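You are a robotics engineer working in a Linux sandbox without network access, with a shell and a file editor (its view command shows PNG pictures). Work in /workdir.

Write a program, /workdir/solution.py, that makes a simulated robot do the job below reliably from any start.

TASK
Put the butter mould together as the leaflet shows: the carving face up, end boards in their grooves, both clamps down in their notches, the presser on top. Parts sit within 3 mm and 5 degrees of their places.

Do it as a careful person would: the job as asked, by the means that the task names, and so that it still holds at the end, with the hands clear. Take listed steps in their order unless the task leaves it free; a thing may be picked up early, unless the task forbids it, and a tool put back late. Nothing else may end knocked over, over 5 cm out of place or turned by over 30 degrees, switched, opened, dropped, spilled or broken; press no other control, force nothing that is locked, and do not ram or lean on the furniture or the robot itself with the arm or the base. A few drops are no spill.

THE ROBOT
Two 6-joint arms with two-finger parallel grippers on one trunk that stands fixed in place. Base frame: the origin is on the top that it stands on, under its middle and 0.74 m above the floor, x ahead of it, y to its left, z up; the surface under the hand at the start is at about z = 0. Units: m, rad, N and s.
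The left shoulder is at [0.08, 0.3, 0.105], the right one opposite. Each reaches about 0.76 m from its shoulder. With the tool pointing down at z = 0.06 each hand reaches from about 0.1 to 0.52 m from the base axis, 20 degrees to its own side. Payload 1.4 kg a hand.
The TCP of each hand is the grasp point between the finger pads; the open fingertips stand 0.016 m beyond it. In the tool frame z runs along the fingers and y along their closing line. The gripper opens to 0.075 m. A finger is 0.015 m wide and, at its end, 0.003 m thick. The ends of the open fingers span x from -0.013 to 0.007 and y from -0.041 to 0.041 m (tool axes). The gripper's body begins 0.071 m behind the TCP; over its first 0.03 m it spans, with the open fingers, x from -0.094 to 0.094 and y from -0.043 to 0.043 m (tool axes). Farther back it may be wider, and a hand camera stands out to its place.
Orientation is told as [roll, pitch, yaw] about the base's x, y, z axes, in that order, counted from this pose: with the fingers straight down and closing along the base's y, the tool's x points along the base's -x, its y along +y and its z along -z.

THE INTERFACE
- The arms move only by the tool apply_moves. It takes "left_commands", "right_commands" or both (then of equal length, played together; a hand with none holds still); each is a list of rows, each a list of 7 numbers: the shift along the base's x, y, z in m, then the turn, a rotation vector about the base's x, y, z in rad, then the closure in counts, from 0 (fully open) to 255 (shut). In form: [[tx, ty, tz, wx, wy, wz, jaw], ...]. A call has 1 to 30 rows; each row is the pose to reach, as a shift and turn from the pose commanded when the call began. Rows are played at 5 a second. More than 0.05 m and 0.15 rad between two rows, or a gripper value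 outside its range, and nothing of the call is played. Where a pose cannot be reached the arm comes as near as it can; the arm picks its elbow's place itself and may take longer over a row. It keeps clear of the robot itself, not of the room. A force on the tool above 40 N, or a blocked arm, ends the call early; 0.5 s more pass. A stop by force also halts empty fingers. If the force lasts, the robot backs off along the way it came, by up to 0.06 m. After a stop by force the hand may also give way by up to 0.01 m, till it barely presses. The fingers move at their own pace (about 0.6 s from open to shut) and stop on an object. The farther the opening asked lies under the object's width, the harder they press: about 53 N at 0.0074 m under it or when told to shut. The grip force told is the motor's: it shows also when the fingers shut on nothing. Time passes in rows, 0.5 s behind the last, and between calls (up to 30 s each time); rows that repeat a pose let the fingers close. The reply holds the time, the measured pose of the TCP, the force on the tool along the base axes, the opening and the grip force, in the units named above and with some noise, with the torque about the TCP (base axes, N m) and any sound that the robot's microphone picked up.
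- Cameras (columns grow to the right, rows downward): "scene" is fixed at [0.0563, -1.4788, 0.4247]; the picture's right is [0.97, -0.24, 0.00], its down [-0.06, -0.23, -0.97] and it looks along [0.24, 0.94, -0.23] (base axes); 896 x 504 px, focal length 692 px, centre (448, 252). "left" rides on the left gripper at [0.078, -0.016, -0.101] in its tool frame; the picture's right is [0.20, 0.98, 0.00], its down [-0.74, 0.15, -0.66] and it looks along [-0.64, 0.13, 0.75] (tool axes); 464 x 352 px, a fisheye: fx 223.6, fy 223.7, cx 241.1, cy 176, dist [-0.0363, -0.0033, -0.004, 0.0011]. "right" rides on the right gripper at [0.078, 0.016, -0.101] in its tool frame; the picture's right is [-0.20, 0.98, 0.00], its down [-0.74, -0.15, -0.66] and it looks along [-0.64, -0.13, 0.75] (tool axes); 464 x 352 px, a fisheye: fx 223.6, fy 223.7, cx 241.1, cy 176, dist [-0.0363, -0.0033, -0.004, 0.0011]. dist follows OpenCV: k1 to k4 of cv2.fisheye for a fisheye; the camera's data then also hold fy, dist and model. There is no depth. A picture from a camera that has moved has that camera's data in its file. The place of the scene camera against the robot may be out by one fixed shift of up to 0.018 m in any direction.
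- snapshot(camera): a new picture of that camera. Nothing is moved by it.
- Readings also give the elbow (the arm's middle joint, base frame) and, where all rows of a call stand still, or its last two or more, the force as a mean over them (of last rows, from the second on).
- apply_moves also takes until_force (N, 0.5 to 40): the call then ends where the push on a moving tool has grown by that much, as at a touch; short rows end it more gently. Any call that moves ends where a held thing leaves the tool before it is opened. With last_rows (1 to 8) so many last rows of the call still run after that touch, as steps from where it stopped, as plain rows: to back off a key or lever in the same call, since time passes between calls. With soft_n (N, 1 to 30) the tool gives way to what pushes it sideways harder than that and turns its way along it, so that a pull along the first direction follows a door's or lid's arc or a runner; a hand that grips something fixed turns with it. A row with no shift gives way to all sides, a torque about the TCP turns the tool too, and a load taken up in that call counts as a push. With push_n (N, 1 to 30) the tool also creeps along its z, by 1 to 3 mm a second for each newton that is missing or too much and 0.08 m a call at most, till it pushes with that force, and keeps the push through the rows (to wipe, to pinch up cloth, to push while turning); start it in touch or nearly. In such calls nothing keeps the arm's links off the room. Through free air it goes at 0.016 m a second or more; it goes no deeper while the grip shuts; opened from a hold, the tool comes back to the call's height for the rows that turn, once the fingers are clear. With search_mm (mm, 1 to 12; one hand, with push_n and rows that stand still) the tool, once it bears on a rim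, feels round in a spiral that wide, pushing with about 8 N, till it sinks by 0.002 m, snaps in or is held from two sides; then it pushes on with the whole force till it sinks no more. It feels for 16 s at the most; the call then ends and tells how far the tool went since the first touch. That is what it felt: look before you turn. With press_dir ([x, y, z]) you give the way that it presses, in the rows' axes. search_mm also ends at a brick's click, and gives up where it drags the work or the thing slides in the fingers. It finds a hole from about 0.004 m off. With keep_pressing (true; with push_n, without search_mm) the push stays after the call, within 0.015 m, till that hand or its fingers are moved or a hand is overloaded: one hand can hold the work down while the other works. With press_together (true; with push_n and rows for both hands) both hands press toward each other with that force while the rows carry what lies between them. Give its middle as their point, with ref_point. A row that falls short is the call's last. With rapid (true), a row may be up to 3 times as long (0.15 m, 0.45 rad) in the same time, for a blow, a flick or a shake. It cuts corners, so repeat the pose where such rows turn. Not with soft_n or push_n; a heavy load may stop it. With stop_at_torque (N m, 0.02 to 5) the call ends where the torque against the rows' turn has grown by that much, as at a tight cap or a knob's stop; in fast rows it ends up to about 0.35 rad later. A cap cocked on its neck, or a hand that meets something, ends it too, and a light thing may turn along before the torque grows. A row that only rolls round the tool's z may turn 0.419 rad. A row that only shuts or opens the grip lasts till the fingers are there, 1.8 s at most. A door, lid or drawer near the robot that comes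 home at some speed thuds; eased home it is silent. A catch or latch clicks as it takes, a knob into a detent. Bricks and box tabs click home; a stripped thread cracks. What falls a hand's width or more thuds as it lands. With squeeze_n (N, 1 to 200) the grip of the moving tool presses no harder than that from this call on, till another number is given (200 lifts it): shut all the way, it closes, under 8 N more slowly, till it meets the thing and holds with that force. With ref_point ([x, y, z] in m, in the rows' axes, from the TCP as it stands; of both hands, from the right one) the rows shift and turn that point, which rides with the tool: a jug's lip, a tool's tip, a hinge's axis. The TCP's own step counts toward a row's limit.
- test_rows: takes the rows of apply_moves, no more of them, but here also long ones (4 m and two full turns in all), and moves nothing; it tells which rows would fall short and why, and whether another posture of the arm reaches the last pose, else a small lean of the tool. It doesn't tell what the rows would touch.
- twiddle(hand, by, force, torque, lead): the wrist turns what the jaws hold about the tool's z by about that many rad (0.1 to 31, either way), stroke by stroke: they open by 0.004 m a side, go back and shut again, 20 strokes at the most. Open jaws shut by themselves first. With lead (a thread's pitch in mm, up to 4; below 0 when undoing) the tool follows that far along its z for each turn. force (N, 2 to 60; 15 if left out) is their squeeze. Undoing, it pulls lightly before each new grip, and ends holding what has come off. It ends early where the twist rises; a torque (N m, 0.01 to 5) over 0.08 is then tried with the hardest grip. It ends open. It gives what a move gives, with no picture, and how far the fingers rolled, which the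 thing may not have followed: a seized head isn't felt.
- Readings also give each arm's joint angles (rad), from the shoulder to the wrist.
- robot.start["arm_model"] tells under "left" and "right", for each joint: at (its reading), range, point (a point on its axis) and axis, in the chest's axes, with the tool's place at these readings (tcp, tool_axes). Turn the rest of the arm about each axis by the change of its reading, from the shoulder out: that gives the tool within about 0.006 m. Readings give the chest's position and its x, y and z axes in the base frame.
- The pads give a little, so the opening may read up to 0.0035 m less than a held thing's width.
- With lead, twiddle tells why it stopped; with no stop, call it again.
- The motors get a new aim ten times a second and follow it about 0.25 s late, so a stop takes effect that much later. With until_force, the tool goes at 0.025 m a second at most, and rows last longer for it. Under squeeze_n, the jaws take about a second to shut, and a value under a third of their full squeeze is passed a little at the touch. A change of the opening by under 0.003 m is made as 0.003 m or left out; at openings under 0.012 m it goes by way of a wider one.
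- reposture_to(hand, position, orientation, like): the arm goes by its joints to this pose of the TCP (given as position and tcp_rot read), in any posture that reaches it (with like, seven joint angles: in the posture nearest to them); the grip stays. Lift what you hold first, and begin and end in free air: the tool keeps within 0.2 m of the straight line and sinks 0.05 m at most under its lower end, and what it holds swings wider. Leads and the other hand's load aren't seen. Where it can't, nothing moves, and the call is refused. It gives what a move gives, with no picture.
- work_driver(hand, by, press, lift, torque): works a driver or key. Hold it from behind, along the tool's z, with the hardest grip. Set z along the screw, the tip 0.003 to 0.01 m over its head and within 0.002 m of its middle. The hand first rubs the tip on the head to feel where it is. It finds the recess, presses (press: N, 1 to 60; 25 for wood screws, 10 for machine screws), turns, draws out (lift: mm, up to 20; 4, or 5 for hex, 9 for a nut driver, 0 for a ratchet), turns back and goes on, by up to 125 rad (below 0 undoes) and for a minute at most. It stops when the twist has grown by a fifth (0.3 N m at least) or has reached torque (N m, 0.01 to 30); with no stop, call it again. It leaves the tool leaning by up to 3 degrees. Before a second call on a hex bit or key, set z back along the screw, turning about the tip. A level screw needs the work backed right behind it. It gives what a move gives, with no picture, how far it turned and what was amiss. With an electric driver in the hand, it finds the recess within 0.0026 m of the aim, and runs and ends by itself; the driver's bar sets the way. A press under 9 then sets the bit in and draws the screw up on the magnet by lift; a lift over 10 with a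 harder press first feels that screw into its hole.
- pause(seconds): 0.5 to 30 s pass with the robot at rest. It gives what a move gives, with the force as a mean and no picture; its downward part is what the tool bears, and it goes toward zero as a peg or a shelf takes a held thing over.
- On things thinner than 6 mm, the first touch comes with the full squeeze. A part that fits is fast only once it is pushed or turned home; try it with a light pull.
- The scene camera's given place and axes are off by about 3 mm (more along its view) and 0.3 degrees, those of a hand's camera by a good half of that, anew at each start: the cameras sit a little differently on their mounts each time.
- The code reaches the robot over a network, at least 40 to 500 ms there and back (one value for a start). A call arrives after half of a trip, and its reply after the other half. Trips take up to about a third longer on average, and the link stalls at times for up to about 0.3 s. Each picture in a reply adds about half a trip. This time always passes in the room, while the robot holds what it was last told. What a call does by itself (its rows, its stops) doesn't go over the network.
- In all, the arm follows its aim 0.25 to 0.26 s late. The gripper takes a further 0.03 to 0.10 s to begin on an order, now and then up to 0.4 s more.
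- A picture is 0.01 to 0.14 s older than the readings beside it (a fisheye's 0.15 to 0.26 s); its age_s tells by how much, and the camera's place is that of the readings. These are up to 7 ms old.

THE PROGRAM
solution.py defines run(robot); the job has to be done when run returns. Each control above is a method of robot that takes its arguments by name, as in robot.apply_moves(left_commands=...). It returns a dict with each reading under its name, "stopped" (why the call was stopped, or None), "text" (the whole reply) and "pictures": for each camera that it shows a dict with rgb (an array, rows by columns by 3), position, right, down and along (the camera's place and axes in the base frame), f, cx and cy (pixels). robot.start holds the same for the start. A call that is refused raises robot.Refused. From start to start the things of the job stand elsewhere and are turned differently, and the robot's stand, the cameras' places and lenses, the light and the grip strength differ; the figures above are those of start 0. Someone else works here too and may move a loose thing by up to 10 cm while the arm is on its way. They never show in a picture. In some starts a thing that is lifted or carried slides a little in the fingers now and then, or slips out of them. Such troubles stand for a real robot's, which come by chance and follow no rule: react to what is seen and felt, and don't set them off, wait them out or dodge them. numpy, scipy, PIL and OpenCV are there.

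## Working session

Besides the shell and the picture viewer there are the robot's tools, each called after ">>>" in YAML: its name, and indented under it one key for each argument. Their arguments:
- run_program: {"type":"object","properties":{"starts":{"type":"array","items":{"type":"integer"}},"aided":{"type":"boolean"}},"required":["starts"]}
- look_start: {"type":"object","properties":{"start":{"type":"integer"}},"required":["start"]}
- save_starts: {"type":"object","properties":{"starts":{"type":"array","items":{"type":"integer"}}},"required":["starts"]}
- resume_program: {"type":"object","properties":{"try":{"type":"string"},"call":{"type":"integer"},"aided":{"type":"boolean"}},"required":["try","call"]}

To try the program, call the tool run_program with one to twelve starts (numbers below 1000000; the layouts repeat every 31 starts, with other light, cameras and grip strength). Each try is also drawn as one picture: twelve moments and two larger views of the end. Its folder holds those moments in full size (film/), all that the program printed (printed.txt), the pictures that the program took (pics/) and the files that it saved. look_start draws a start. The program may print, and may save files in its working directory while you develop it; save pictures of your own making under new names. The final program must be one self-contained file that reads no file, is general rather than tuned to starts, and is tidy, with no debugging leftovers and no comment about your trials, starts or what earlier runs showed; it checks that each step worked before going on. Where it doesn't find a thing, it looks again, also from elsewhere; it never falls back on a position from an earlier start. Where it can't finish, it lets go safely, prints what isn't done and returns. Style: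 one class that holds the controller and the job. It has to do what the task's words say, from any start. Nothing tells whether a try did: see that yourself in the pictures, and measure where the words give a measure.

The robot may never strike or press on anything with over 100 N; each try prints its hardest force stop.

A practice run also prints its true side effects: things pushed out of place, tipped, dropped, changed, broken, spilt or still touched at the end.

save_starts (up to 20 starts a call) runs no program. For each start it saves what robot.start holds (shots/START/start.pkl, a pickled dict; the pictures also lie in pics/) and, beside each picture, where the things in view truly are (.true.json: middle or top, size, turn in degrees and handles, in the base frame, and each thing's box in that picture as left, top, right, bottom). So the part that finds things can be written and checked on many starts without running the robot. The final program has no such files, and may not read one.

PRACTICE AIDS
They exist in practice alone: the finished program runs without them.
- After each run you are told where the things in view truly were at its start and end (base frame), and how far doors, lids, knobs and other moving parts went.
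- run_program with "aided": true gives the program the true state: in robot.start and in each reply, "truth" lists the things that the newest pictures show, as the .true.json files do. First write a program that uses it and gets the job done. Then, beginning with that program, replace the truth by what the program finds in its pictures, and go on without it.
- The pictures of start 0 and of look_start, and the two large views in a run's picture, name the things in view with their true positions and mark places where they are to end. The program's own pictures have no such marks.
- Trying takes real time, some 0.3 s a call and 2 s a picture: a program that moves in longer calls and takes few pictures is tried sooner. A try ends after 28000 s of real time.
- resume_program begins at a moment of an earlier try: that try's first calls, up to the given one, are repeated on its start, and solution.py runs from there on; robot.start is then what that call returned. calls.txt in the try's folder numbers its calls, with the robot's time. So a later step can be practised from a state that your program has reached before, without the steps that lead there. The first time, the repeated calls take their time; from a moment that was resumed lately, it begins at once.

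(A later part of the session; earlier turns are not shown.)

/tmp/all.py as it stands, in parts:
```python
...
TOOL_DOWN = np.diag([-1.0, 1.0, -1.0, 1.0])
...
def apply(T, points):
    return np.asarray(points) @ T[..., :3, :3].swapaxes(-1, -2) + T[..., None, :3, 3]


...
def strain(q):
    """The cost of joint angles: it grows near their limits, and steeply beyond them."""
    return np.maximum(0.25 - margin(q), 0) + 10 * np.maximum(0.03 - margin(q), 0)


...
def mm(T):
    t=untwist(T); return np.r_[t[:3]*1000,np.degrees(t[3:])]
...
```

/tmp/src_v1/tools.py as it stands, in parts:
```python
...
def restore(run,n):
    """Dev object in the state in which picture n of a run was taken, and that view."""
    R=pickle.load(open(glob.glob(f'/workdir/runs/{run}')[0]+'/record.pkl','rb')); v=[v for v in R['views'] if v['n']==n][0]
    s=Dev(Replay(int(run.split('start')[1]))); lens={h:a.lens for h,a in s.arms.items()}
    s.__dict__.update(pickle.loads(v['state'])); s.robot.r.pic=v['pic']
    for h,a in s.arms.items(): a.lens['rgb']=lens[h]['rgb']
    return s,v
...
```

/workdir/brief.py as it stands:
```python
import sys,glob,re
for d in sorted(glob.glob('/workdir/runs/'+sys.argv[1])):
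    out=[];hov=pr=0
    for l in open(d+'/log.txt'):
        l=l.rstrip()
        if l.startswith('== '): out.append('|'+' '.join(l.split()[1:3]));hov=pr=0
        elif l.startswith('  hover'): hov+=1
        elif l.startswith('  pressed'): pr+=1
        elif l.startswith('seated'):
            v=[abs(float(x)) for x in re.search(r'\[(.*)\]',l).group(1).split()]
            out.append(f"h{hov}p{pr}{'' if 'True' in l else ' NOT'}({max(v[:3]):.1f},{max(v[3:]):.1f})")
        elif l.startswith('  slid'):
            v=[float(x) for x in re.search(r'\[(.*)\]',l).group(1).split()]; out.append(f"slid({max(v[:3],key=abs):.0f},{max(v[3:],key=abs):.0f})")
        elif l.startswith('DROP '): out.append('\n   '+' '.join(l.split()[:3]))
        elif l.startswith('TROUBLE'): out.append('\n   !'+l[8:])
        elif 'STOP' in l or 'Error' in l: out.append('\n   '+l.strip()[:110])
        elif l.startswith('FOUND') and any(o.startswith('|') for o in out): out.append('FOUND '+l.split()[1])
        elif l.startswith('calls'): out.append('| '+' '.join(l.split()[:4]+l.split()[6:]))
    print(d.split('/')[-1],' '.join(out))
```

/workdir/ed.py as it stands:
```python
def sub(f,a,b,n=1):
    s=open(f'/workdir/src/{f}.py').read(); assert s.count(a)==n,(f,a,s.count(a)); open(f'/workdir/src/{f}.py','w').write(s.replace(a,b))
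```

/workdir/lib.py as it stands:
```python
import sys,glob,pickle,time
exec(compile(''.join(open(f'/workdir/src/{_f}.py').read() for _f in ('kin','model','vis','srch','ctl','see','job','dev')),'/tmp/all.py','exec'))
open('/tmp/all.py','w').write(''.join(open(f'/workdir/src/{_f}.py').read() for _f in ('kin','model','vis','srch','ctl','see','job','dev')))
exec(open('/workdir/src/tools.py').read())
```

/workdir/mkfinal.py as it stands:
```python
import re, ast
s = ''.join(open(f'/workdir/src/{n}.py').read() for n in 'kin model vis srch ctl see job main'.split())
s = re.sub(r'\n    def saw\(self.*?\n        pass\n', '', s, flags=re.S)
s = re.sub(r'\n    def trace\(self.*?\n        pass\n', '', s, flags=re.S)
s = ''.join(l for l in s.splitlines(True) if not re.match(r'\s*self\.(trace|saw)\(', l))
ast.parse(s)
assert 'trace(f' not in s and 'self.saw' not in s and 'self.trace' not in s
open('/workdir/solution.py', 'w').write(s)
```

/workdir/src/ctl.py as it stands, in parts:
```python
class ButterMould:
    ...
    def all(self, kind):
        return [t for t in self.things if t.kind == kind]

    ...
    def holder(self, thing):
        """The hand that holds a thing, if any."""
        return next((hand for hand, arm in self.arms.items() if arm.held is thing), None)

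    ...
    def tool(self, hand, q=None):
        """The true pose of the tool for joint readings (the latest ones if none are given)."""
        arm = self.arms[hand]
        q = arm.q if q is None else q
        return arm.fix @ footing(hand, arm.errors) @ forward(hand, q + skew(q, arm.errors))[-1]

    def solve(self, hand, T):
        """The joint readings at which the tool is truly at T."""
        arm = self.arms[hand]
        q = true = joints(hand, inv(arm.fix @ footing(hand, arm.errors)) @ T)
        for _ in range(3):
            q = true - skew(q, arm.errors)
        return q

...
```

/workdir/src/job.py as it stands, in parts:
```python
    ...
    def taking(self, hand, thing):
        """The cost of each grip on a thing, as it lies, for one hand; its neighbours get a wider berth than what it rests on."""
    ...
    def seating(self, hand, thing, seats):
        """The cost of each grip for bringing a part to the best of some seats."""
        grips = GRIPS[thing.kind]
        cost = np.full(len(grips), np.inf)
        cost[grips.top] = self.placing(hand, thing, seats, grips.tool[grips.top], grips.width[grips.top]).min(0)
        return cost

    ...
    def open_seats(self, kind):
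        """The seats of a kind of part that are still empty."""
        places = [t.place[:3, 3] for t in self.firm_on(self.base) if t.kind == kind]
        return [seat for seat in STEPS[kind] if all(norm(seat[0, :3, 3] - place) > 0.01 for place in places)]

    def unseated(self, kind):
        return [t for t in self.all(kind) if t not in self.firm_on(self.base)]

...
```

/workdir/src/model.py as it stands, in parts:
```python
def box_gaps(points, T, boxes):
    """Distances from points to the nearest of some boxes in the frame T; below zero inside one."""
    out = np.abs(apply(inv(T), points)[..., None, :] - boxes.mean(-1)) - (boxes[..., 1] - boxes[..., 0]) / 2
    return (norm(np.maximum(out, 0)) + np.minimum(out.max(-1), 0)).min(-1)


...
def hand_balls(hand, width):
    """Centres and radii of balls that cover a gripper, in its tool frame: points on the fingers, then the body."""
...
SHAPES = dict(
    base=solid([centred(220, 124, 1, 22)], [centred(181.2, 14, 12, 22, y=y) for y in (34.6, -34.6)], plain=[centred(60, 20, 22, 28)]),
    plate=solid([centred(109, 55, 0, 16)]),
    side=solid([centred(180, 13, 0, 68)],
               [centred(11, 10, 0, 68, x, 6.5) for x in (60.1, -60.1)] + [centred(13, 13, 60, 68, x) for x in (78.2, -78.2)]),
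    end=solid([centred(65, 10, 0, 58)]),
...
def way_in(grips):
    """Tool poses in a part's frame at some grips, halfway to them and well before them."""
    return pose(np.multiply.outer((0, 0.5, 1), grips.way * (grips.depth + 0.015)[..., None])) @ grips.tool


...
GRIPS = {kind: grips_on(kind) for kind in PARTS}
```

```bash
cd /workdir && python3 brief.py '023_*' | cut -c1-330; for s in 129 133 127; do echo "--- $s"; awk '/== presser/{f=1} f' runs/023_start$s/log.txt | grep -v "^  fit" | cut -c1-150 | head -24; done
```

```text
023_start101 |base left |plate right 
   !the fingers met something on their way to the plate @ 37 |plate right slid(-1,1) slid(3,2) h2p2(0.4,0.0) |side left h2p1(0.3,0.3) |side left h1p1(0.5,0.2) |end left h1p1(0.3,0.3) |end left h2p1(0.6,0.3) |clamp right h2p1(0.5,0.1) |clamp right 
   !the clamp is not where it was @ 211 FOUND clamp |clamp right |hand over h2p1(0.7,0.2) |presser right h1p1(0.3,0.3) | calls 287 pics 78 cpu 93
023_start117 |base left 
   !the base is not where it was @ 17 FOUND base |base left |plate right 
   !the plate lies otherwise than was thought @ 38 |plate right h1p1(0.3,0.0) |side left h1p1(0.5,0.3) |side left h1p1(0.6,0.1) |end left h1p1(0.5,0.5) |end left h1p1(0.3,0.4) |clamp right h2p1(0.5,0.5) |clamp right h2p1(0.2,0.1) |presser right h2p1(0.7,0.1) | calls 258 pics 72 cpu 85
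023_start125 |base left |plate right h1p1(0.4,0.5) |side left slid(0,1) slid(-1,1) slid(-2,2) h6p4 NOT(4.1,2.6) 
   !the side does not sit in its seat @ 111 |side right h1p1(0.3,0.3) |side left h1p1(0.1,0.1) |end left h1p1(0.2,0.2) |end left h1p1(0.7,0.5) |clamp right h2p1(0.6,0.5) |clamp right h3p1(0.8,0.3) |presser right h1p1(1.1,0.1) | calls 300 pics 83 cpu 83
023_start126 |base left |plate right h1p1(0.2,0.1) |side left h1p1(0.3,0.3) |side left h1p1(0.3,0.3) |end left h1p4(0.2,0.4) |end left h1p4(0.3,0.2) |clamp right h2p1(1.6,1.0) |clamp right slid(2,-3) h4p1(0.5,0.1) |presser right h1p1(0.7,0.5) | calls 259 pics 75 cpu 73
023_start127 |base right |plate right h1p1(0.6,0.3) |side left h1p1(0.3,0.2) |side left h1p1(0.1,0.2) |end left h1p1(0.6,0.2) |end left h1p1(0.3,0.3) |clamp right h2p1(0.4,0.5) |clamp right h3p1(0.3,0.5) |presser right 
   !the presser is not where it was @ 217 FOUND presser |presser right 
   !the presser is not where it was @ 233 FOUND presser |presser right h1p1(1.2,0.3) | calls 277 pics 80 cpu 85
023_start128 |base left |plate right h2p1(0.3,0.2) |side left h1p1(0.6,0.5) |side left slid(-0,-1) h1p1(0.7,0.5) |end left h1p1(0.3,0.5) |end left h1p1(0.1,0.3) |clamp right h2p1(0.5,0.2) |clamp left h2p1(0.4,0.6) |presser right h1p1(1.1,1.3) | calls 255 pics 69 cpu 87
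023_start129 |base left |plate right h1p1(0.3,0.1) |side left h1p1(0.1,0.2) |side left h1p1(0.5,0.6) |end left h1p1(0.3,0.3) |end left h1p1(0.6,0.1) |clamp right h2p1(0.2,0.3) |clamp right h2p1(0.5,0.2) |presser right 
   STOP 221 stopped in row 6 (right hand): the held thing left the tool; the commanded pose is now the measured o 
   !the presser slipped out of the right hand @ 221 FOUND presser |presser right 
   STOP 235 stopped in row 7 (right hand): the held thing left the tool; the commanded pose is now the measured o 
   !the presser slipped out of the right hand @ 235 FOUND presser |presser right h1p1(1.1,0.2) | calls 269 pics 73 cpu 78
023_start130 |base left |plate right h1p1(0.8,0.1) |side left h1p1(0.2,0.3) |side left h1p1(0.4,0.4) |end left h1p1(0.3,0.4) |end left h1p1(0.4,0.3) |clamp right slid(4,1) slid(-4,-2) h4p1(0.6,0.3) |clamp right h2p1(0.3,0.2) |presser right h2p1(0.7,0.2) | calls 262 pics 72 cpu 75
023_start131 |base left |plate right 
   STOP 39 stopped in row 6 (right hand): the held thing left the tool; the commanded pose is now the measured on 
   !the plate slipped out of the right hand @ 39 FOUND plate |plate right h1p1(0.1,0.2) |side left slid(-4,1) h1p1(0.1,0.3) |side left h1p1(0.2,0.4) |end left h1p1(0.6,0.2) |end left h1p1(0.3,0.4) |clamp right h2p1(0.4,0.3) |clamp right h2p1(0.3,0.3) |presser right slid(-0,-0) h1p1(1.2,0.2) | calls 252 pics 70 cpu 72
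023_start133 |base left |plate right slid(-4,1) slid(-3,1) h2p1(0.4,0.4) |side left h1p1(0.4,0.3) |side left slid(-5,-0) h1p1(0.5,0.3) |end left h1p1(0.3,0.5) |end left h1p1(0.1,0.4) |clamp right h2p1(0.7,0.2) |clamp left h2p1(0.2,0.4) |presser right 
   !the presser lies otherwise than was thought @ 227 |presser right 
   STOP 236 stopped in row 5 (right hand): the held thing left the tool; the commanded pose is now the measured o 
   !the presser slipped out of the right hand @ 236 FOUND presser |presser right h1p1(0.8,0.2) | calls 270 pics 73 cpu 83
--- 129
== presser right cost 0.03 grip [-0.    0.    0.05  0.   -0.17  0.  ] 0.055 @ 209
  at grip @ 218 [ 0.19  1.23 -1.81 -0.24 -0.18 -0.06] w 0.0551 F [2.1, -0.6, 0.1] bias [-0.1 -0.2 -0.   0.1  0.1 -0.1]
  gripped @ 219 [ 0.3   0.85 -1.84 -0.19 -0.1  -0.07] w 0.027 F [0.6, -0.6, 0.5] bias [-0.1 -0.2 -0.   0.1  0.1 -0.1]
   STOP 221 stopped in row 6 (right hand): the held thing left the tool; the commanded pose is now the measured one [[0.252, 0.4295, 0.2179], [0.4073,
TROUBLE the presser slipped out of the right hand @ 221
   truth presser [ 401. -387.   38.] yaw -90.0 tilt 0
  presser? match 1.00 cover 24 score 23 colour 1.00 room -4 @ 225
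FOUND presser [ 399.45 -385.9     5.12    0.76   -4.05  -90.18] @ 225
== presser right cost 0.03 grip [ 0.   -0.    0.05  0.27 -0.    3.13] 0.055 @ 225
  at grip @ 232 [-1.57  0.36 -0.94 -0.09  0.01 -0.18] w 0.0551 F [-0.3, -1.5, 0.0] bias [-0.1  0.  -0.   0.1 -0.  -0.1]
  gripped @ 233 [-1.57  0.37 -0.94 -0.07  0.04 -0.01] w 0.027 F [-0.6, -0.6, 1.3] bias [-0.1  0.  -0.   0.1 -0.  -0.1]
   STOP 235 stopped in row 7 (right hand): the held thing left the tool; the commanded pose is now the measured one [[0.2518, 0.4294, 0.2175], [0.4012
TROUBLE the presser slipped out of the right hand @ 235
   truth presser [ 416. -393.   38.] yaw -99.0 tilt 0
  presser? match 0.91 cover 15 score 12 colour 0.96 room -4 @ 239
FOUND presser [ 416.68 -391.61    9.14    8.99   -3.08  -98.27] @ 239
== presser right cost 0.03 grip [-0.   -0.    0.05  0.14 -0.14  1.57] 0.055 @ 239
  at grip @ 247 [0.89 0.43 2.17 0.05 0.03 0.05] w 0.0547 F [-3.2, 0.4, -1.0] bias [-0.   0.1 -0.  -0.   0.  -0.1]
  gripped @ 248 [ 1.41 -0.15  2.03  0.08  0.12  0.08] w 0.027 F [-1.8, 0.4, 1.0] bias [-0.   0.1 -0.  -0.   0.  -0.1]
   truth presser [220. -45. 142.] yaw 14.0 tilt 1
   truth presser [221. -44. 128.] yaw 14.0 tilt 1
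   truth presser [221. -46. 117.] yaw 14.0 tilt 1
  hover @ 259 [-1.07 -0.52 19.94 -0.25  0.26 -0.09] w 0.027 F [-1.2, -1.0, -2.9] bias [-0.1 -0.3 -0.3 -0.  -0.1 -0.1]
  sunk to 0.004 @ 260 [-0.54 -1.15  1.69 -0.18  0.16 -0.09] w 0.027 F [0.6, 0.9, -0.5] bias [-0.1 -0.3 -0.3 -0.  -0.1 -0.1]
--- 133
== presser right cost 0.06 grip [-0.01  0.    0.05  0.   -0.35  0.  ] 0.055 @ 223
TROUBLE the presser lies otherwise than was thought @ 227
== presser right cost 0.05 grip [-0.01  0.    0.05  0.   -0.35  0.  ] 0.055 @ 227
  at grip @ 233 [-0.33 -0.76  1.12  0.08  0.02 -0.03] w 0.0552 F [5.7, 3.1, 0.5] bias [ 0.  -0.1 -0.  -0.1 -0.   0. ]
  gripped @ 234 [-0.03 -0.01  1.14 -0.04  0.03  0.04] w 0.0272 F [-1.2, -0.1, 0.4] bias [ 0.  -0.1 -0.  -0.1 -0.   0. ]
   STOP 236 stopped in row 5 (right hand): the held thing left the tool; the commanded pose is now the measured one [[0.2536, 0.4296, 0.2193], [0.4592
TROUBLE the presser slipped out of the right hand @ 236
   truth presser [ 459. -139.   38.] yaw -91.0 tilt 0
  presser? match 1.00 cover 23 score 21 colour 0.98 room 2 @ 240
FOUND presser [ 446.79 -134.81   10.59   -1.29   -0.57   88.9 ] @ 240
== presser right cost 0.07 grip [ 0.    0.01  0.05 -0.46 -0.26 -2.06] 0.055 @ 240
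  at grip @ 247 [ 0.03 -0.38 -0.49 -0.23 -0.13  0.02] w 0.0552 F [-0.3, -0.6, -0.2] bias [ 0.  -0.1  0.1 -0.1 -0.   0.1]
  gripped @ 248 [-0.03 -0.35 -0.52 -0.23 -0.13  0.02] w 0.0272 F [0.4, 0.8, 0.5] bias [ 0.  -0.1  0.1 -0.1 -0.   0.1]
   truth presser [232. 110. 145.] yaw 49.0 tilt 0
   truth presser [230. 112. 116.] yaw 47.0 tilt 1
  hover @ 259 [ 2.27 -0.25 20.58 -0.23 -0.99  0.39] w 0.0268 F [-0.1, 0.0, -2.2] bias [-0.  -0.4 -0.3 -0.4  0.2  0. ]
  sunk to 0.004 @ 260 [ 0.35  0.3   1.47  0.13 -0.3  -0.06] w 0.0268 F [0.4, -1.3, -2.3] bias [-0.  -0.4 -0.3 -0.4  0.2  0. ]
  sunk to -0.004 @ 261 [-0.33 -0.73  1.25 -0.28  0.33 -0.07] w 0.0268 F [-1.6, -1.9, -1.2] bias [-0.  -0.4 -0.3 -0.4  0.2  0. ]
   truth presser [229. 115.  98.] yaw 46.0 tilt 0
  pressed @ 262 [ 0.41 -0.58  1.47 -0.09  0.49 -0.18] w 0.0268 F [-1.6, -1.9, -1.2] bias [-0.  -0.4 -0.3 -0.4  0.2  0. ]
seated presser True [ 0.15 -0.85  0.31  0.17  0.23 -0.16] @ 265
calls 270 pics 73 t 652.8 cpu 83
left foot [ 0.38  4.68 -0.72  0.21 -0.95  0.04] off [ 0.21  0.59 -0.53  2.53 -0.78 -1.6 ] sag [ 0.75  4.25  1.83 -9.1 ] mount [ 0.72  0.79 -1.15 -0.05
right foot [-0.38 -4.68 -3.32 -0.15 -0.82 -0.01] off [-0.03  0.17  0.46  1.99  2.54 -0.28] sag [ 1.03 -1.56  1.35 -7.63] mount [ 1.22 -0.27 -1.68 -0.1
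--- 127
== presser right cost 0.03 grip [-0.   -0.    0.05  0.14 -0.14  1.57] 0.055 @ 212
   truth presser [ 434. -263.   30.] yaw 10.0 tilt 0
TROUBLE the presser is not where it was @ 217
  presser? match 0.94 cover 29 score 14 colour 1.00 room -17 @ 219
  presser? match 0.94 cover 24 score 10 colour 0.97 room -2 @ 219
  presser? match 0.78 cover 25 score 7 colour 1.00 room 1 @ 219
  presser? match 0.58 cover 44 score -0 colour 0.98 room -10 @ 219
  presser? match 0.16 cover 23 score -9 colour -0.88 room 1 @ 219
no presser [ 390.95 -343.51    7.02   -1.37  -16.33 -171.93] @ 219
  presser? match 0.89 cover 12 score 7 colour 0.83 room 19 @ 221
  presser? match 0.87 cover 12 score 6 colour 0.83 room 10 @ 221
  presser? match 0.81 cover 11 score 5 colour 0.83 room -4 @ 221
  presser? match 0.44 cover 39 score -4 colour 0.64 room 35 @ 221
  presser? match 0.12 cover 22 score -10 colour -1.00 room 1 @ 221
no presser [ 390.95 -343.51    7.02   -1.37  -16.33 -171.93] @ 221
  presser? match 0.70 cover 3 score 1 colour 0.16 room -5 @ 225
  presser? match 0.32 cover 7 score -2 colour 0.01 room -4 @ 225
  presser? match 0.42 cover 7 score -1 colour 0.45 room 2 @ 225
  presser? match 0.27 cover 7 score -2 colour 0.18 room -3 @ 225
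  presser? match 0.00 cover 0 score -inf colour 0.00 room 1 @ 225
no presser [ 390.95 -343.51    7.02   -1.37  -16.33 -171.93] @ 225
  presser? match 0.81 cover 24 score 9 colour 0.83 room 10 @ 229
FOUND presser [ 433.69 -318.61   35.76    9.16  -43.88 -168.86] @ 229
== presser right cost 0.03 grip [ 0.    0.    0.05 -0.18 -0.11 -2.09] 0.055 @ 229
```

```bash
cd /workdir && awk '/== plate/{f=1} /== side/{f=0} f' runs/023_start101/log.txt | cut -c1-170 | head -40; echo; grep -n -B32 -A3 "does not sit" runs/023_start125/log.txt | cut -c1-170
```

```text
== plate right cost 1.19 grip [ 0.03 -0.    0.02 -0.27  0.    3.13] 0.063 @ 29
  fit 63 pic 9 call 32 right tray:0.98/25 clamp:1.00/9 clamp:0.51/1 s 29.5 d [-0.75 -2.77  2.14 -0.89  0.13 -0.11]
  fit 64 pic 9 call 32 right plate:0.96/26 s 22.5 d [ 0.3  -0.33 -0.97 -0.25 -0.6   0.04]
  fit 65 pic 9 call 32 right plate:0.98/26 s 23.9 d [ 0.13 -0.85 -1.83 -2.78 -1.19 -0.02]
  carving [0.17 0.11] eye [ 0.09 -0.01  0.24] @ 32
  fit 66 pic 10 call 34 right tray:0.99/20 clamp:0.95/5 clamp:0.00/0 s 19.4 d [ 0.49 -1.54 -1.17  0.29 -0.07  0.3 ]
  fit 67 pic 10 call 34 right plate:0.96/43 s 33.6 d [-0.29 -0.43 -0.65 -0.56 -0.68  0.09]
  fit 68 pic 10 call 34 right plate:0.98/43 s 35.1 d [-0.13 -0.79 -0.48 -2.27 -1.08  0.08]
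  carving [0.25 0.19] eye [ 0.09 -0.02  0.15] @ 34
  at grip @ 36 [ 2.36 -4.84 -0.84  0.66  0.53  0.19] w 0.063 F [0.2, -0.1, 1.2] bias [ 0.1  0.1  0.1 -0.1 -0.   0.2]
TROUBLE the fingers met something on their way to the plate @ 37
== plate right cost 1.73 grip [ 0.03 -0.    0.02 -0.27  0.    3.13] 0.063 @ 37
   truth clamp [ 246. -400.   17.] yaw -84.0 tilt 111
  fit 69 pic 11 call 39 right tray:0.86/24 clamp:0.19/8 clamp:0.00/0 s 13.0 d [-0.54 -0.75  0.31 -0.43  0.09 -0.19]
  fit 70 pic 11 call 39 right tray:0.91/24 clamp:0.00/0 s 18.1 d [ 0.1   0.27 -0.25 -0.27  0.1  -0.21]
  fit 71 pic 11 call 39 right clamp:0.15/8 s -3.8 d [-0.41 -0.34  0.19  0.29 -0.57 -0.07]
  fit 72 pic 11 call 39 right clamp:0.27/5 s -2.2 d [ 0.26  4.43 -0.1  -1.17  0.16  1.47]
  fit 73 pic 11 call 39 right plate:0.99/31 s 28.2 d [-0.12  0.18  0.2  -0.54  0.08  0.31]
  fit 74 pic 11 call 39 right plate:0.99/31 s 29.1 d [ 0.04 -0.49  0.91 -3.43 -0.09  0.47]
  carving [0.14 0.11] eye [ 0.09 -0.01  0.24] @ 39
  fit 75 pic 12 call 41 right tray:0.87/18 clamp:0.31/7 clamp:0.00/0 s 10.9 d [-1.39  0.    0.29 -0.04 -0.    0.08]
  fit 76 pic 12 call 41 right plate:0.92/43 s 31.7 d [-0.32 -0.85 -0.11 -0.66  0.02  0.11]
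  fit 77 pic 12 call 41 right plate:0.95/37 s 28.9 d [-0.06 -1.75  1.13 -4.79  0.01  0.22]
  carving [0.23 0.17] eye [ 0.09 -0.02  0.16] @ 41
  at grip @ 43 [ 0.03 -0.99 -1.3   0.16  0.2  -0.3 ] w 0.063 F [3.2, 0.0, 0.7] bias [-0.   0.1 -0.1  0.1  0.1 -0.1]
  gripped @ 44 [ 0.19 -0.85 -1.18  0.18  0.15 -0.3 ] w 0.055 F [2.4, -0.7, 1.3] bias [-0.   0.1 -0.1  0.1  0.1 -0.1]
   truth plate [208. -16. 128.] yaw 17.0 tilt 9
  fit 78 pic 13 call 47 right plate:0.85/36 s 14.9 d [-0.66  0.06 -0.08 -0.31  0.06  0.25]
  fit 79 pic 13 call 47 right plate:0.89/37 s 18.2 d [-1.15  0.13 -0.29 -0.31  0.97  0.31]
  slid [-1.15  0.13 -0.29 -0.31  0.97  0.31] @ 47
  fit 80 pic 13 call 47 right base:0.97/68 s 50.2 d [ 1.56 -0.39  1.64 -0.31  0.02 -0.06]
   truth plate [207. -15.  58.] yaw 16.0 tilt 6
  fit 81 pic 14 call 49 right plate:0.91/41 s 17.9 d [-0.03 -0.19  0.42 -0.32  0.12  0.27]
  fit 82 pic 14 call 49 right plate:0.91/42 s 18.1 d [ 0.04 -0.24  0.68 -0.37  0.11  0.27]
  fit 83 pic 14 call 49 right base:0.98/73 s 56.3 d [ 0.43  0.42  0.02 -0.03 -0.01  0.08]
   truth plate [204. -16.  39.] yaw 16.0 tilt 5
  fit 84 pic 15 call 54 right plate:0.88/42 s 17.0 d [ 0.14  0.01 -0.17 -0.32 -0.27  0.09]
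  fit 85 pic 15 call 54 right plate:0.90/41 s 17.8 d [ 0.27  0.01 -0.02 -0.3  -0.71  0.1 ]
  fit 86 pic 15 call 54 right base:0.96/80 s 56.3 d [ 0.14 -0.97 -0.16 -0.15  0.02  0.1 ]
  hover @ 54 [ 0.85  0.69  7.55  0.32 -0.55  0.05] w 0.055 F [-0.8, -0.2, -1.9] bias [-0.  -0.4 -0.3  0.4  0.2  0.1]

120-  fit 103 pic 25 call 99 left side:0.96/44 s 23.1 d [ 0.89  0.3   0.14 -0.34 -0.35 -0.19]
121-  fit 104 pic 25 call 99 left base:0.99/84 plate:1.00/22 s 72.8 d [-3.27  1.01  0.59  0.03  0.18 -0.1 ]
122-  hover @ 99 [ 1.09 -0.52 12.7   0.37  0.06  0.06] w 0.0126 F [1.5, -2.0, -0.2] bias [ 0.  -0.4 -0.2  0.1 -0.2  0. ]
123-  sunk to 0.002 @ 100 [-1.9   0.17  6.95 -0.47  0.85  0.26] w 0.0126 F [-1.5, 1.7, -0.6] bias [ 0.  -0.4 -0.2  0.1 -0.2  0. ]
124-  sunk to -0.004 @ 101 [-1.24  0.14  3.59 -0.39  1.27  0.19] w 0.0126 F [1.2, -0.3, 2.2] bias [ 0.  -0.4 -0.2  0.1 -0.2  0. ]
125-   truth side [241. -72.  51.] yaw 31.0 tilt 3
126-  fit 105 pic 26 call 102 left side:0.93/46 s 20.0 d [ 0.6   0.38  0.27 -0.24  0.73 -0.38]
127-  fit 106 pic 26 call 102 left side:0.91/48 s 23.3 d [-0.17  0.38  0.49 -0.2   1.32 -0.27]
128-  slid [-0.17  0.38  0.49 -0.2   1.32 -0.27] @ 102
129-  fit 107 pic 26 call 102 left base:0.99/79 plate:0.98/22 s 67.2 d [-0.26  0.17 -0.67  0.03  0.03  0.01]
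130-  pressed @ 102 [-2.26 -0.05  4.62 -0.24  2.7   0.08] w 0.0126 F [1.2, -0.3, 2.2] bias [ 0.  -0.4 -0.2  0.1 -0.2  0. ]
131-  sunk to -0.004 @ 103 [-2.6  -0.22  4.79 -0.61  1.39 -0.  ] w 0.0126 F [-0.9, 3.4, -0.4] bias [ 0.  -0.4 -0.2  0.1 -0.2  0. ]
132-  fit 108 pic 27 call 104 left side:0.95/39 s 18.9 d [-0.32 -0.15  0.22 -0.1   0.74 -0.13]
133-  fit 109 pic 27 call 104 left side:0.97/42 s 22.8 d [-1.13 -0.08  0.38 -0.01  1.35  0.01]
134-  slid [-1.13 -0.08  0.38 -0.01  1.35  0.01] @ 104
135-  fit 110 pic 27 call 104 left base:0.98/81 plate:0.99/22 s 69.5 d [-0.   -0.27 -0.12  0.07  0.1  -0.04]
136-  pressed @ 104 [-4.23 -0.15  5.02 -0.6   2.81  0.1 ] w 0.0126 F [-0.9, 3.4, -0.4] bias [ 0.  -0.4 -0.2  0.1 -0.2  0. ]
137-  sunk to -0.006 @ 105 [-3.31 -0.43  5.03 -0.72  1.51 -0.03] w 0.0126 F [3.2, -2.7, 4.8] bias [ 0.  -0.4 -0.2  0.1 -0.2  0. ]
138-  fit 111 pic 28 call 106 left side:0.95/35 s 17.2 d [ 0.08 -0.12  0.3  -0.05  0.38 -0.12]
139-  fit 112 pic 28 call 106 left side:0.96/34 s 17.4 d [-0.96 -0.17  0.08 -0.13  1.18  0.05]
140-  fit 113 pic 28 call 106 left base:1.00/81 plate:0.97/22 s 70.6 d [-0.17  0.58  0.26  0.01  0.13 -0.06]
141-  pressed @ 106 [-2.69 -0.27  5.51 -0.71  1.92 -0.03] w 0.0126 F [3.2, -2.7, 4.8] bias [ 0.  -0.4 -0.2  0.1 -0.2  0. ]
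142-  sunk to -0.008 @ 107 [-2.82 -0.63  4.85 -0.61  1.16 -0.02] w 0.0126 F [0.1, 1.2, 2.8] bias [ 0.  -0.4 -0.2  0.1 -0.2  0. ]
143-  fit 114 pic 29 call 108 left side:0.92/32 s 12.3 d [ 0.25 -0.14  0.68  0.    0.76 -0.33]
144-  fit 115 pic 29 call 108 left side:0.96/34 s 17.2 d [-1.79 -0.07  0.37 -0.03  2.36  0.04]
145-  slid [-1.79 -0.07  0.37 -0.03  2.36  0.04] @ 108
146-  fit 116 pic 29 call 108 left base:0.99/81 plate:0.98/21 s 70.2 d [ 0.38 -0.12 -0.07 -0.   -0.02  0.04]
147-  pressed @ 108 [-4.88 -0.25  4.92 -0.57  3.14  0.09] w 0.0126 F [0.1, 1.2, 2.8] bias [ 0.  -0.4 -0.2  0.1 -0.2  0. ]
148-  fit 117 pic 30 call 111 left base:0.94/99 plate:0.93/20 s 73.1 d [-0.24 -1.55 -1.41 -0.07 -0.22  0.14]
149-  fit 118 pic 30 call 111 left side:0.94/65 s 31.9 d [-0.84  0.11  0.42 -0.1   0.74 -0.13]
150-  fit 119 pic 30 call 111 left side:0.96/66 s 35.4 d [-4.11 -0.03  3.92  0.14  2.6   0.04]
151-seated side False [-4.11 -0.03  3.92  0.14  2.6   0.04] @ 111
152:TROUBLE the side does not sit in its seat @ 111
153-== side right cost 0.10 grip [-0.03  0.    0.05  0.   -0.09  0.  ] 0.036 @ 111
154-  fit 120 pic 31 call 114 right base:0.99/101 plate:0.95/31 s 89.8 d [ 0.32  1.09  2.33 -0.16  0.02  0.15]
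155-  fit 121 pic 31 call 114 right side:0.96/61 s 32.9 d [-0.39  0.4   0.12  0.74  0.12  0.17]
```

```bash
cd /workdir && cat > /tmp/t16.py <<'E'
import os; os.chdir('/workdir')
exec(open('lib.py').read())
print({k:len(g) for k,g in GRIPS.items()})
for run,n in (('023_start101',9),('023_start101',10),('020_start101',10),('022_start117',10),('023_start125',10),('023_start131',10),('023_start129',10)):
    s,v=restore(run,n); t=s.all('plate')[0]; G=GRIPS['plate']; h='right'
    if s.holder(t): print(run,n,'held'); continue
    take=s.taking(h,t); seat=s.seating(h,t,s.open_seats('plate')[0]); cost=take+seat
    print(run,n,mm(t.T))
    for i in np.argsort(cost)[:2]:
        g=G[i]; T=t.T@way_in(g); c,r=hand_balls(h,g.opening); P=apply(T,c)
        print('   ',mm(g.tool@TOOL_DOWN),round(g.opening,3),'take',round(take[i],2),'seat',round(seat[i],2),'own',round(g.cost,2),'strain',strain(s.solve(h,T)).max().round(2),{o.kind+str(o.number):float(round(1000*(box_gaps(P,o.T,SHAPES[o.kind].boxes)-r).min(),1)) for o in s.things if o.kind in('clamp','presser','tray')})
s,v=restore('022_start120',66)
t=[t for t in s.unseated('clamp')][0]; print(mm(t.T),t.lost); t.tried=[]
G=GRIPS['clamp']; take=s.taking('right',t)
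for i in np.argsort(take)[:4]: print(mm(G[i].tool@TOOL_DOWN),G[i].opening,take[i].round(2),mm(t.T@G[i].tool@TOOL_DOWN),np.degrees(s.solve('right',t.T@G[i].tool)))
E
python3 /tmp/t16.py; cp src/model.py /tmp/model_before.py; python3 - <<'E'
from ed import sub
sub('model','np.unique(np.arange(-2, 3) * 0.14 * length)','np.unique(np.arange(-3, 4) * 0.14 * length)')
E
echo ======; python3 /tmp/t16.py
```

```text
{'base': 122, 'plate': 2400, 'side': 1108, 'end': 3900, 'clamp': 1676, 'presser': 1256}
023_start101 9 [ 339.87 -430.06    9.35    7.07   -4.77  -89.68]
    [ 27.74  -0.    18.65 -15.69   0.   179.32] 0.063 take 1.17 seat 0.02 own 0.16 strain 0.08 {'tray5': -2.2, 'clamp6': -0.1, 'clamp7': 42.6, 'presser9': 65.5}
    [ 27.74  -0.    18.65 -15.69   0.   179.32] 0.069 take 1.34 seat 0.02 own 0.1 strain 0.08 {'tray5': -2.6, 'clamp6': -1.3, 'clamp7': 42.6, 'presser9': 63.1}
023_start101 10 [ 339.57 -430.43    8.34    6.41   -5.06  -89.75]
    [ 27.74  -0.    18.65 -15.69   0.   179.32] 0.063 take 1.48 seat 0.02 own 0.16 strain 0.06 {'tray5': -2.9, 'clamp6': 0.1, 'clamp7': 41.3, 'presser9': 65.3}
    [ 27.74  -0.    18.65 -15.69   0.   179.32] 0.069 take 1.66 seat 0.02 own 0.1 strain 0.06 {'tray5': -3.2, 'clamp6': -1.8, 'clamp7': 41.3, 'presser9': 62.8}
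020_start101 10 [ 336.58 -430.97    9.32    1.96   -0.27   90.33]
    [ 1.39  0.   18.14  0.    5.    0.  ] 0.063 take 0.3 seat 0.02 own 0.07 strain 0.0 {'tray5': 2.3, 'clamp6': 1.0, 'clamp7': 41.7, 'presser9': 56.5}
    [  0.    0.   17.5   0.    0.  180. ] 0.063 take 0.3 seat 0.02 own 0.06 strain 0.0 {'tray5': 2.0, 'clamp6': 0.7, 'clamp7': 75.4, 'presser9': 55.1}
022_start117 10 [ 348.22 -258.24    6.05    4.22   -0.22  -63.07]
    [-25.05   0.    19.33  31.26  -0.   177.27] 0.063 take 0.47 seat 0.02 own 0.19 strain 0.1 {'tray5': -1.0, 'clamp6': 59.7, 'clamp7': 5.2, 'presser9': 30.2}
    [-23.76   0.    19.49  38.96  -0.   175.73] 0.069 take 0.49 seat 0.02 own 0.14 strain 0.17 {'tray5': -1.0, 'clamp6': 54.9, 'clamp7': 5.2, 'presser9': 19.9}
023_start125 10 [ 336.25 -357.13    8.22   -1.05   -1.08   95.15]
    [-1.39  0.   18.14  0.   -5.    0.  ] 0.063 take 0.19 seat 0.02 own 0.07 strain 0.0 {'tray5': 1.1, 'clamp6': 51.2, 'clamp7': 5.4, 'presser9': 66.3}
    [-1.39  0.   18.14  0.   -5.    0.  ] 0.069 take 0.19 seat 0.02 own 0.01 strain 0.0 {'tray5': 1.0, 'clamp6': 51.2, 'clamp7': 3.0, 'presser9': 66.3}
023_start131 10 [ 326.98 -339.56    7.66   -6.01   -6.11 -105.41]
    [-30.52   0.    17.5    0.     0.     0.  ] 0.069 take 0.08 seat 0.02 own 0.08 strain 0.0 {'tray5': 10.0, 'clamp6': 148.0, 'clamp7': 81.4, 'presser9': 60.5}
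    [-29.13   0.    18.14   0.     5.     0.  ] 0.069 take 0.09 seat 0.02 own 0.09 strain 0.0 {'tray5': 9.1, 'clamp6': 137.8, 'clamp7': 79.1, 'presser9': 55.2}
023_start129 10 [ 297.01 -429.43    9.      3.13    1.65   69.  ]
    [  0.    0.   17.5   0.    0.  180. ] 0.069 take 0.11 seat 0.02 own 0.0 strain 0.0 {'tray5': 0.3, 'clamp6': 16.6, 'clamp7': 41.2, 'presser9': 21.7}
    [ 0.   0.  17.5  0.   0.   0. ] 0.069 take 0.11 seat 0.02 own 0.0 strain 0.0 {'tray5': 0.3, 'clamp6': 18.1, 'clamp7': 42.2, 'presser9': 21.3}
[ 159.23 -377.92   20.22   78.91  -80.12  -60.46] False
[  8.    13.55  41.25 -87.75  23.51 -23.51] 0.0435 2.47 [ 115.94 -386.03   23.23   32.93   11.19  -83.32] [-82.73   5.1  136.49  64.85 108.85   3.51]
[  8.    13.55  41.25 -87.75  23.51 -23.51] 0.029500000000000002 2.53 [ 115.94 -386.03   23.23   32.93   11.19  -83.32] [-82.73   5.1  136.49  64.85 108.85   3.51]
[  6.76  13.49  41.25 -88.44  19.61 -19.61] 0.0435 8.85 [ 115.94 -384.79   23.15   29.23    7.25  -84.58] [-82.88  -0.75 139.26  62.8  108.68   4.74]
[  6.76  13.49  41.25 -88.44  19.61 -19.61] 0.029500000000000002 8.91 [ 115.94 -384.79   23.15   29.23    7.25  -84.58] [-82.88  -0.75 139.26  62.8  108.68   4.74]
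======
{'base': 174, 'plate': 3360, 'side': 1408, 'end': 5460, 'clamp': 2144, 'presser': 1392}
023_start101 9 [ 339.87 -430.06    9.35    7.07   -4.77  -89.68]
    [ 41.64   0.    19.05   0.   -15.     0.  ] 0.063 take 1.15 seat 0.02 own 0.21 strain 0.0 {'tray5': -2.2, 'clamp6': -1.2, 'clamp7': 60.5, 'presser9': 78.8}
    [ 27.74  -0.    18.65 -15.69   0.   179.32] 0.063 take 1.17 seat 0.02 own 0.16 strain 0.08 {'tray5': -2.2, 'clamp6': -0.1, 'clamp7': 42.6, 'presser9': 65.5}
023_start101 10 [ 339.57 -430.43    8.34    6.41   -5.06  -89.75]
    [ 41.64   0.    19.05   0.   -15.     0.  ] 0.063 take 1.38 seat 0.02 own 0.21 strain 0.0 {'tray5': -2.6, 'clamp6': -1.2, 'clamp7': 59.3, 'presser9': 78.7}
    [ 27.74  -0.    18.65 -15.69   0.   179.32] 0.063 take 1.48 seat 0.02 own 0.16 strain 0.06 {'tray5': -2.9, 'clamp6': 0.1, 'clamp7': 41.3, 'presser9': 65.3}
020_start101 10 [ 336.58 -430.97    9.32    1.96   -0.27   90.33]
    [ 1.39  0.   18.14  0.    5.    0.  ] 0.063 take 0.3 seat 0.02 own 0.07 strain 0.0 {'tray5': 2.3, 'clamp6': 1.0, 'clamp7': 41.7, 'presser9': 56.5}
    [  0.    0.   17.5   0.    0.  180. ] 0.063 take 0.3 seat 0.02 own 0.06 strain 0.0 {'tray5': 2.0, 'clamp6': 0.7, 'clamp7': 75.4, 'presser9': 55.1}
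022_start117 10 [ 348.22 -258.24    6.05    4.22   -0.22  -63.07]
    [-25.05   0.    19.33  31.26  -0.   177.27] 0.063 take 0.47 seat 0.02 own 0.19 strain 0.1 {'tray5': -1.0, 'clamp6': 59.7, 'clamp7': 5.2, 'presser9': 30.2}
    [-41.64   0.    19.05  23.49  -0.   178.46] 0.063 take 0.49 seat 0.02 own 0.21 strain 0.0 {'tray5': -0.7, 'clamp6': 59.0, 'clamp7': 1.2, 'presser9': 45.2}
023_start125 10 [ 336.25 -357.13    8.22   -1.05   -1.08   95.15]
    [-1.39  0.   18.14  0.   -5.    0.  ] 0.063 take 0.19 seat 0.02 own 0.07 strain 0.0 {'tray5': 1.1, 'clamp6': 51.2, 'clamp7': 5.4, 'presser9': 66.3}
    [-1.39  0.   18.14  0.   -5.    0.  ] 0.069 take 0.19 seat 0.02 own 0.01 strain 0.0 {'tray5': 1.0, 'clamp6': 51.2, 'clamp7': 3.0, 'presser9': 66.3}
023_start131 10 [ 326.98 -339.56    7.66   -6.01   -6.11 -105.41]
    [-30.52   0.    17.5    0.     0.     0.  ] 0.069 take 0.08 seat 0.02 own 0.08 strain 0.0 {'tray5': 10.0, 'clamp6': 148.0, 'clamp7': 81.4, 'presser9': 60.5}
    [-29.13   0.    18.14   0.     5.     0.  ] 0.069 take 0.09 seat 0.02 own 0.09 strain 0.0 {'tray5': 9.1, 'clamp6': 137.8, 'clamp7': 79.1, 'presser9': 55.2}
023_start129 10 [ 297.01 -429.43    9.      3.13    1.65   69.  ]
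    [  0.    0.   17.5   0.    0.  180. ] 0.069 take 0.11 seat 0.02 own 0.0 strain 0.0 {'tray5': 0.3, 'clamp6': 16.6, 'clamp7': 41.2, 'presser9': 21.7}
    [ 0.   0.  17.5  0.   0.   0. ] 0.069 take 0.11 seat 0.02 own 0.0 strain 0.0 {'tray5': 0.3, 'clamp6': 18.1, 'clamp7': 42.2, 'presser9': 21.3}
[ 159.23 -377.92   20.22   78.91  -80.12  -60.46] False
[  8.    13.55  41.25 -87.75  23.51 -23.51] 0.0435 2.47 [ 115.94 -386.03   23.23   32.93   11.19  -83.32] [-82.73   5.1  136.49  64.85 108.85   3.51]
[  8.    13.55  41.25 -87.75  23.51 -23.51] 0.029500000000000002 2.53 [ 115.94 -386.03   23.23   32.93   11.19  -83.32] [-82.73   5.1  136.49  64.85 108.85   3.51]
[  6.76  13.49  41.25 -88.44  19.61 -19.61] 0.0435 8.85 [ 115.94 -384.79   23.15   29.23    7.25  -84.58] [-82.88  -0.75 139.26  62.8  108.68   4.74]
[  6.76  13.49  41.25 -88.44  19.61 -19.61] 0.029500000000000002 8.91 [ 115.94 -384.79   23.15   29.23    7.25  -84.58] [-82.88  -0.75 139.26  62.8  108.68   4.74]
```

```bash
cd /workdir && ls && ls -la /tmp/model_before.py && diff /tmp/model_before.py src/model.py
```

```text
brief.py
calib.py
ed.py
errm.py
fake.py
final_v1.py
lastpics.py
lib.py
lint.py
mk.sh
mkfinal.py
old
old2
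pics
pics.py
plantest.py
reach.py
runs
shots
show.py
solution.py
src
src_c4
start0
t1.py
t10.py
t2.py
t3.py
t4.py
t5.py
t6.py
t7.py
t8.py
t9.py
v
vp.py
-rw-r--r-- 1 agent agent 13103 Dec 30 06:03 /tmp/model_before.py
195c195
<         shifts, tilts = np.unique(np.arange(-2, 3) * 0.14 * length), np.radians(np.arange(-30, 41, 5))
---
>         shifts, tilts = np.unique(np.arange(-3, 4) * 0.14 * length), np.radians(np.arange(-30, 41, 5))
```

```bash
cd /workdir && cp /tmp/model_before.py src/model.py && python3 mkfinal.py && python3 lint.py; cp solution.py final_v2.py; wc solution.py
```

```text
 1645 11641 91670 solution.py
```

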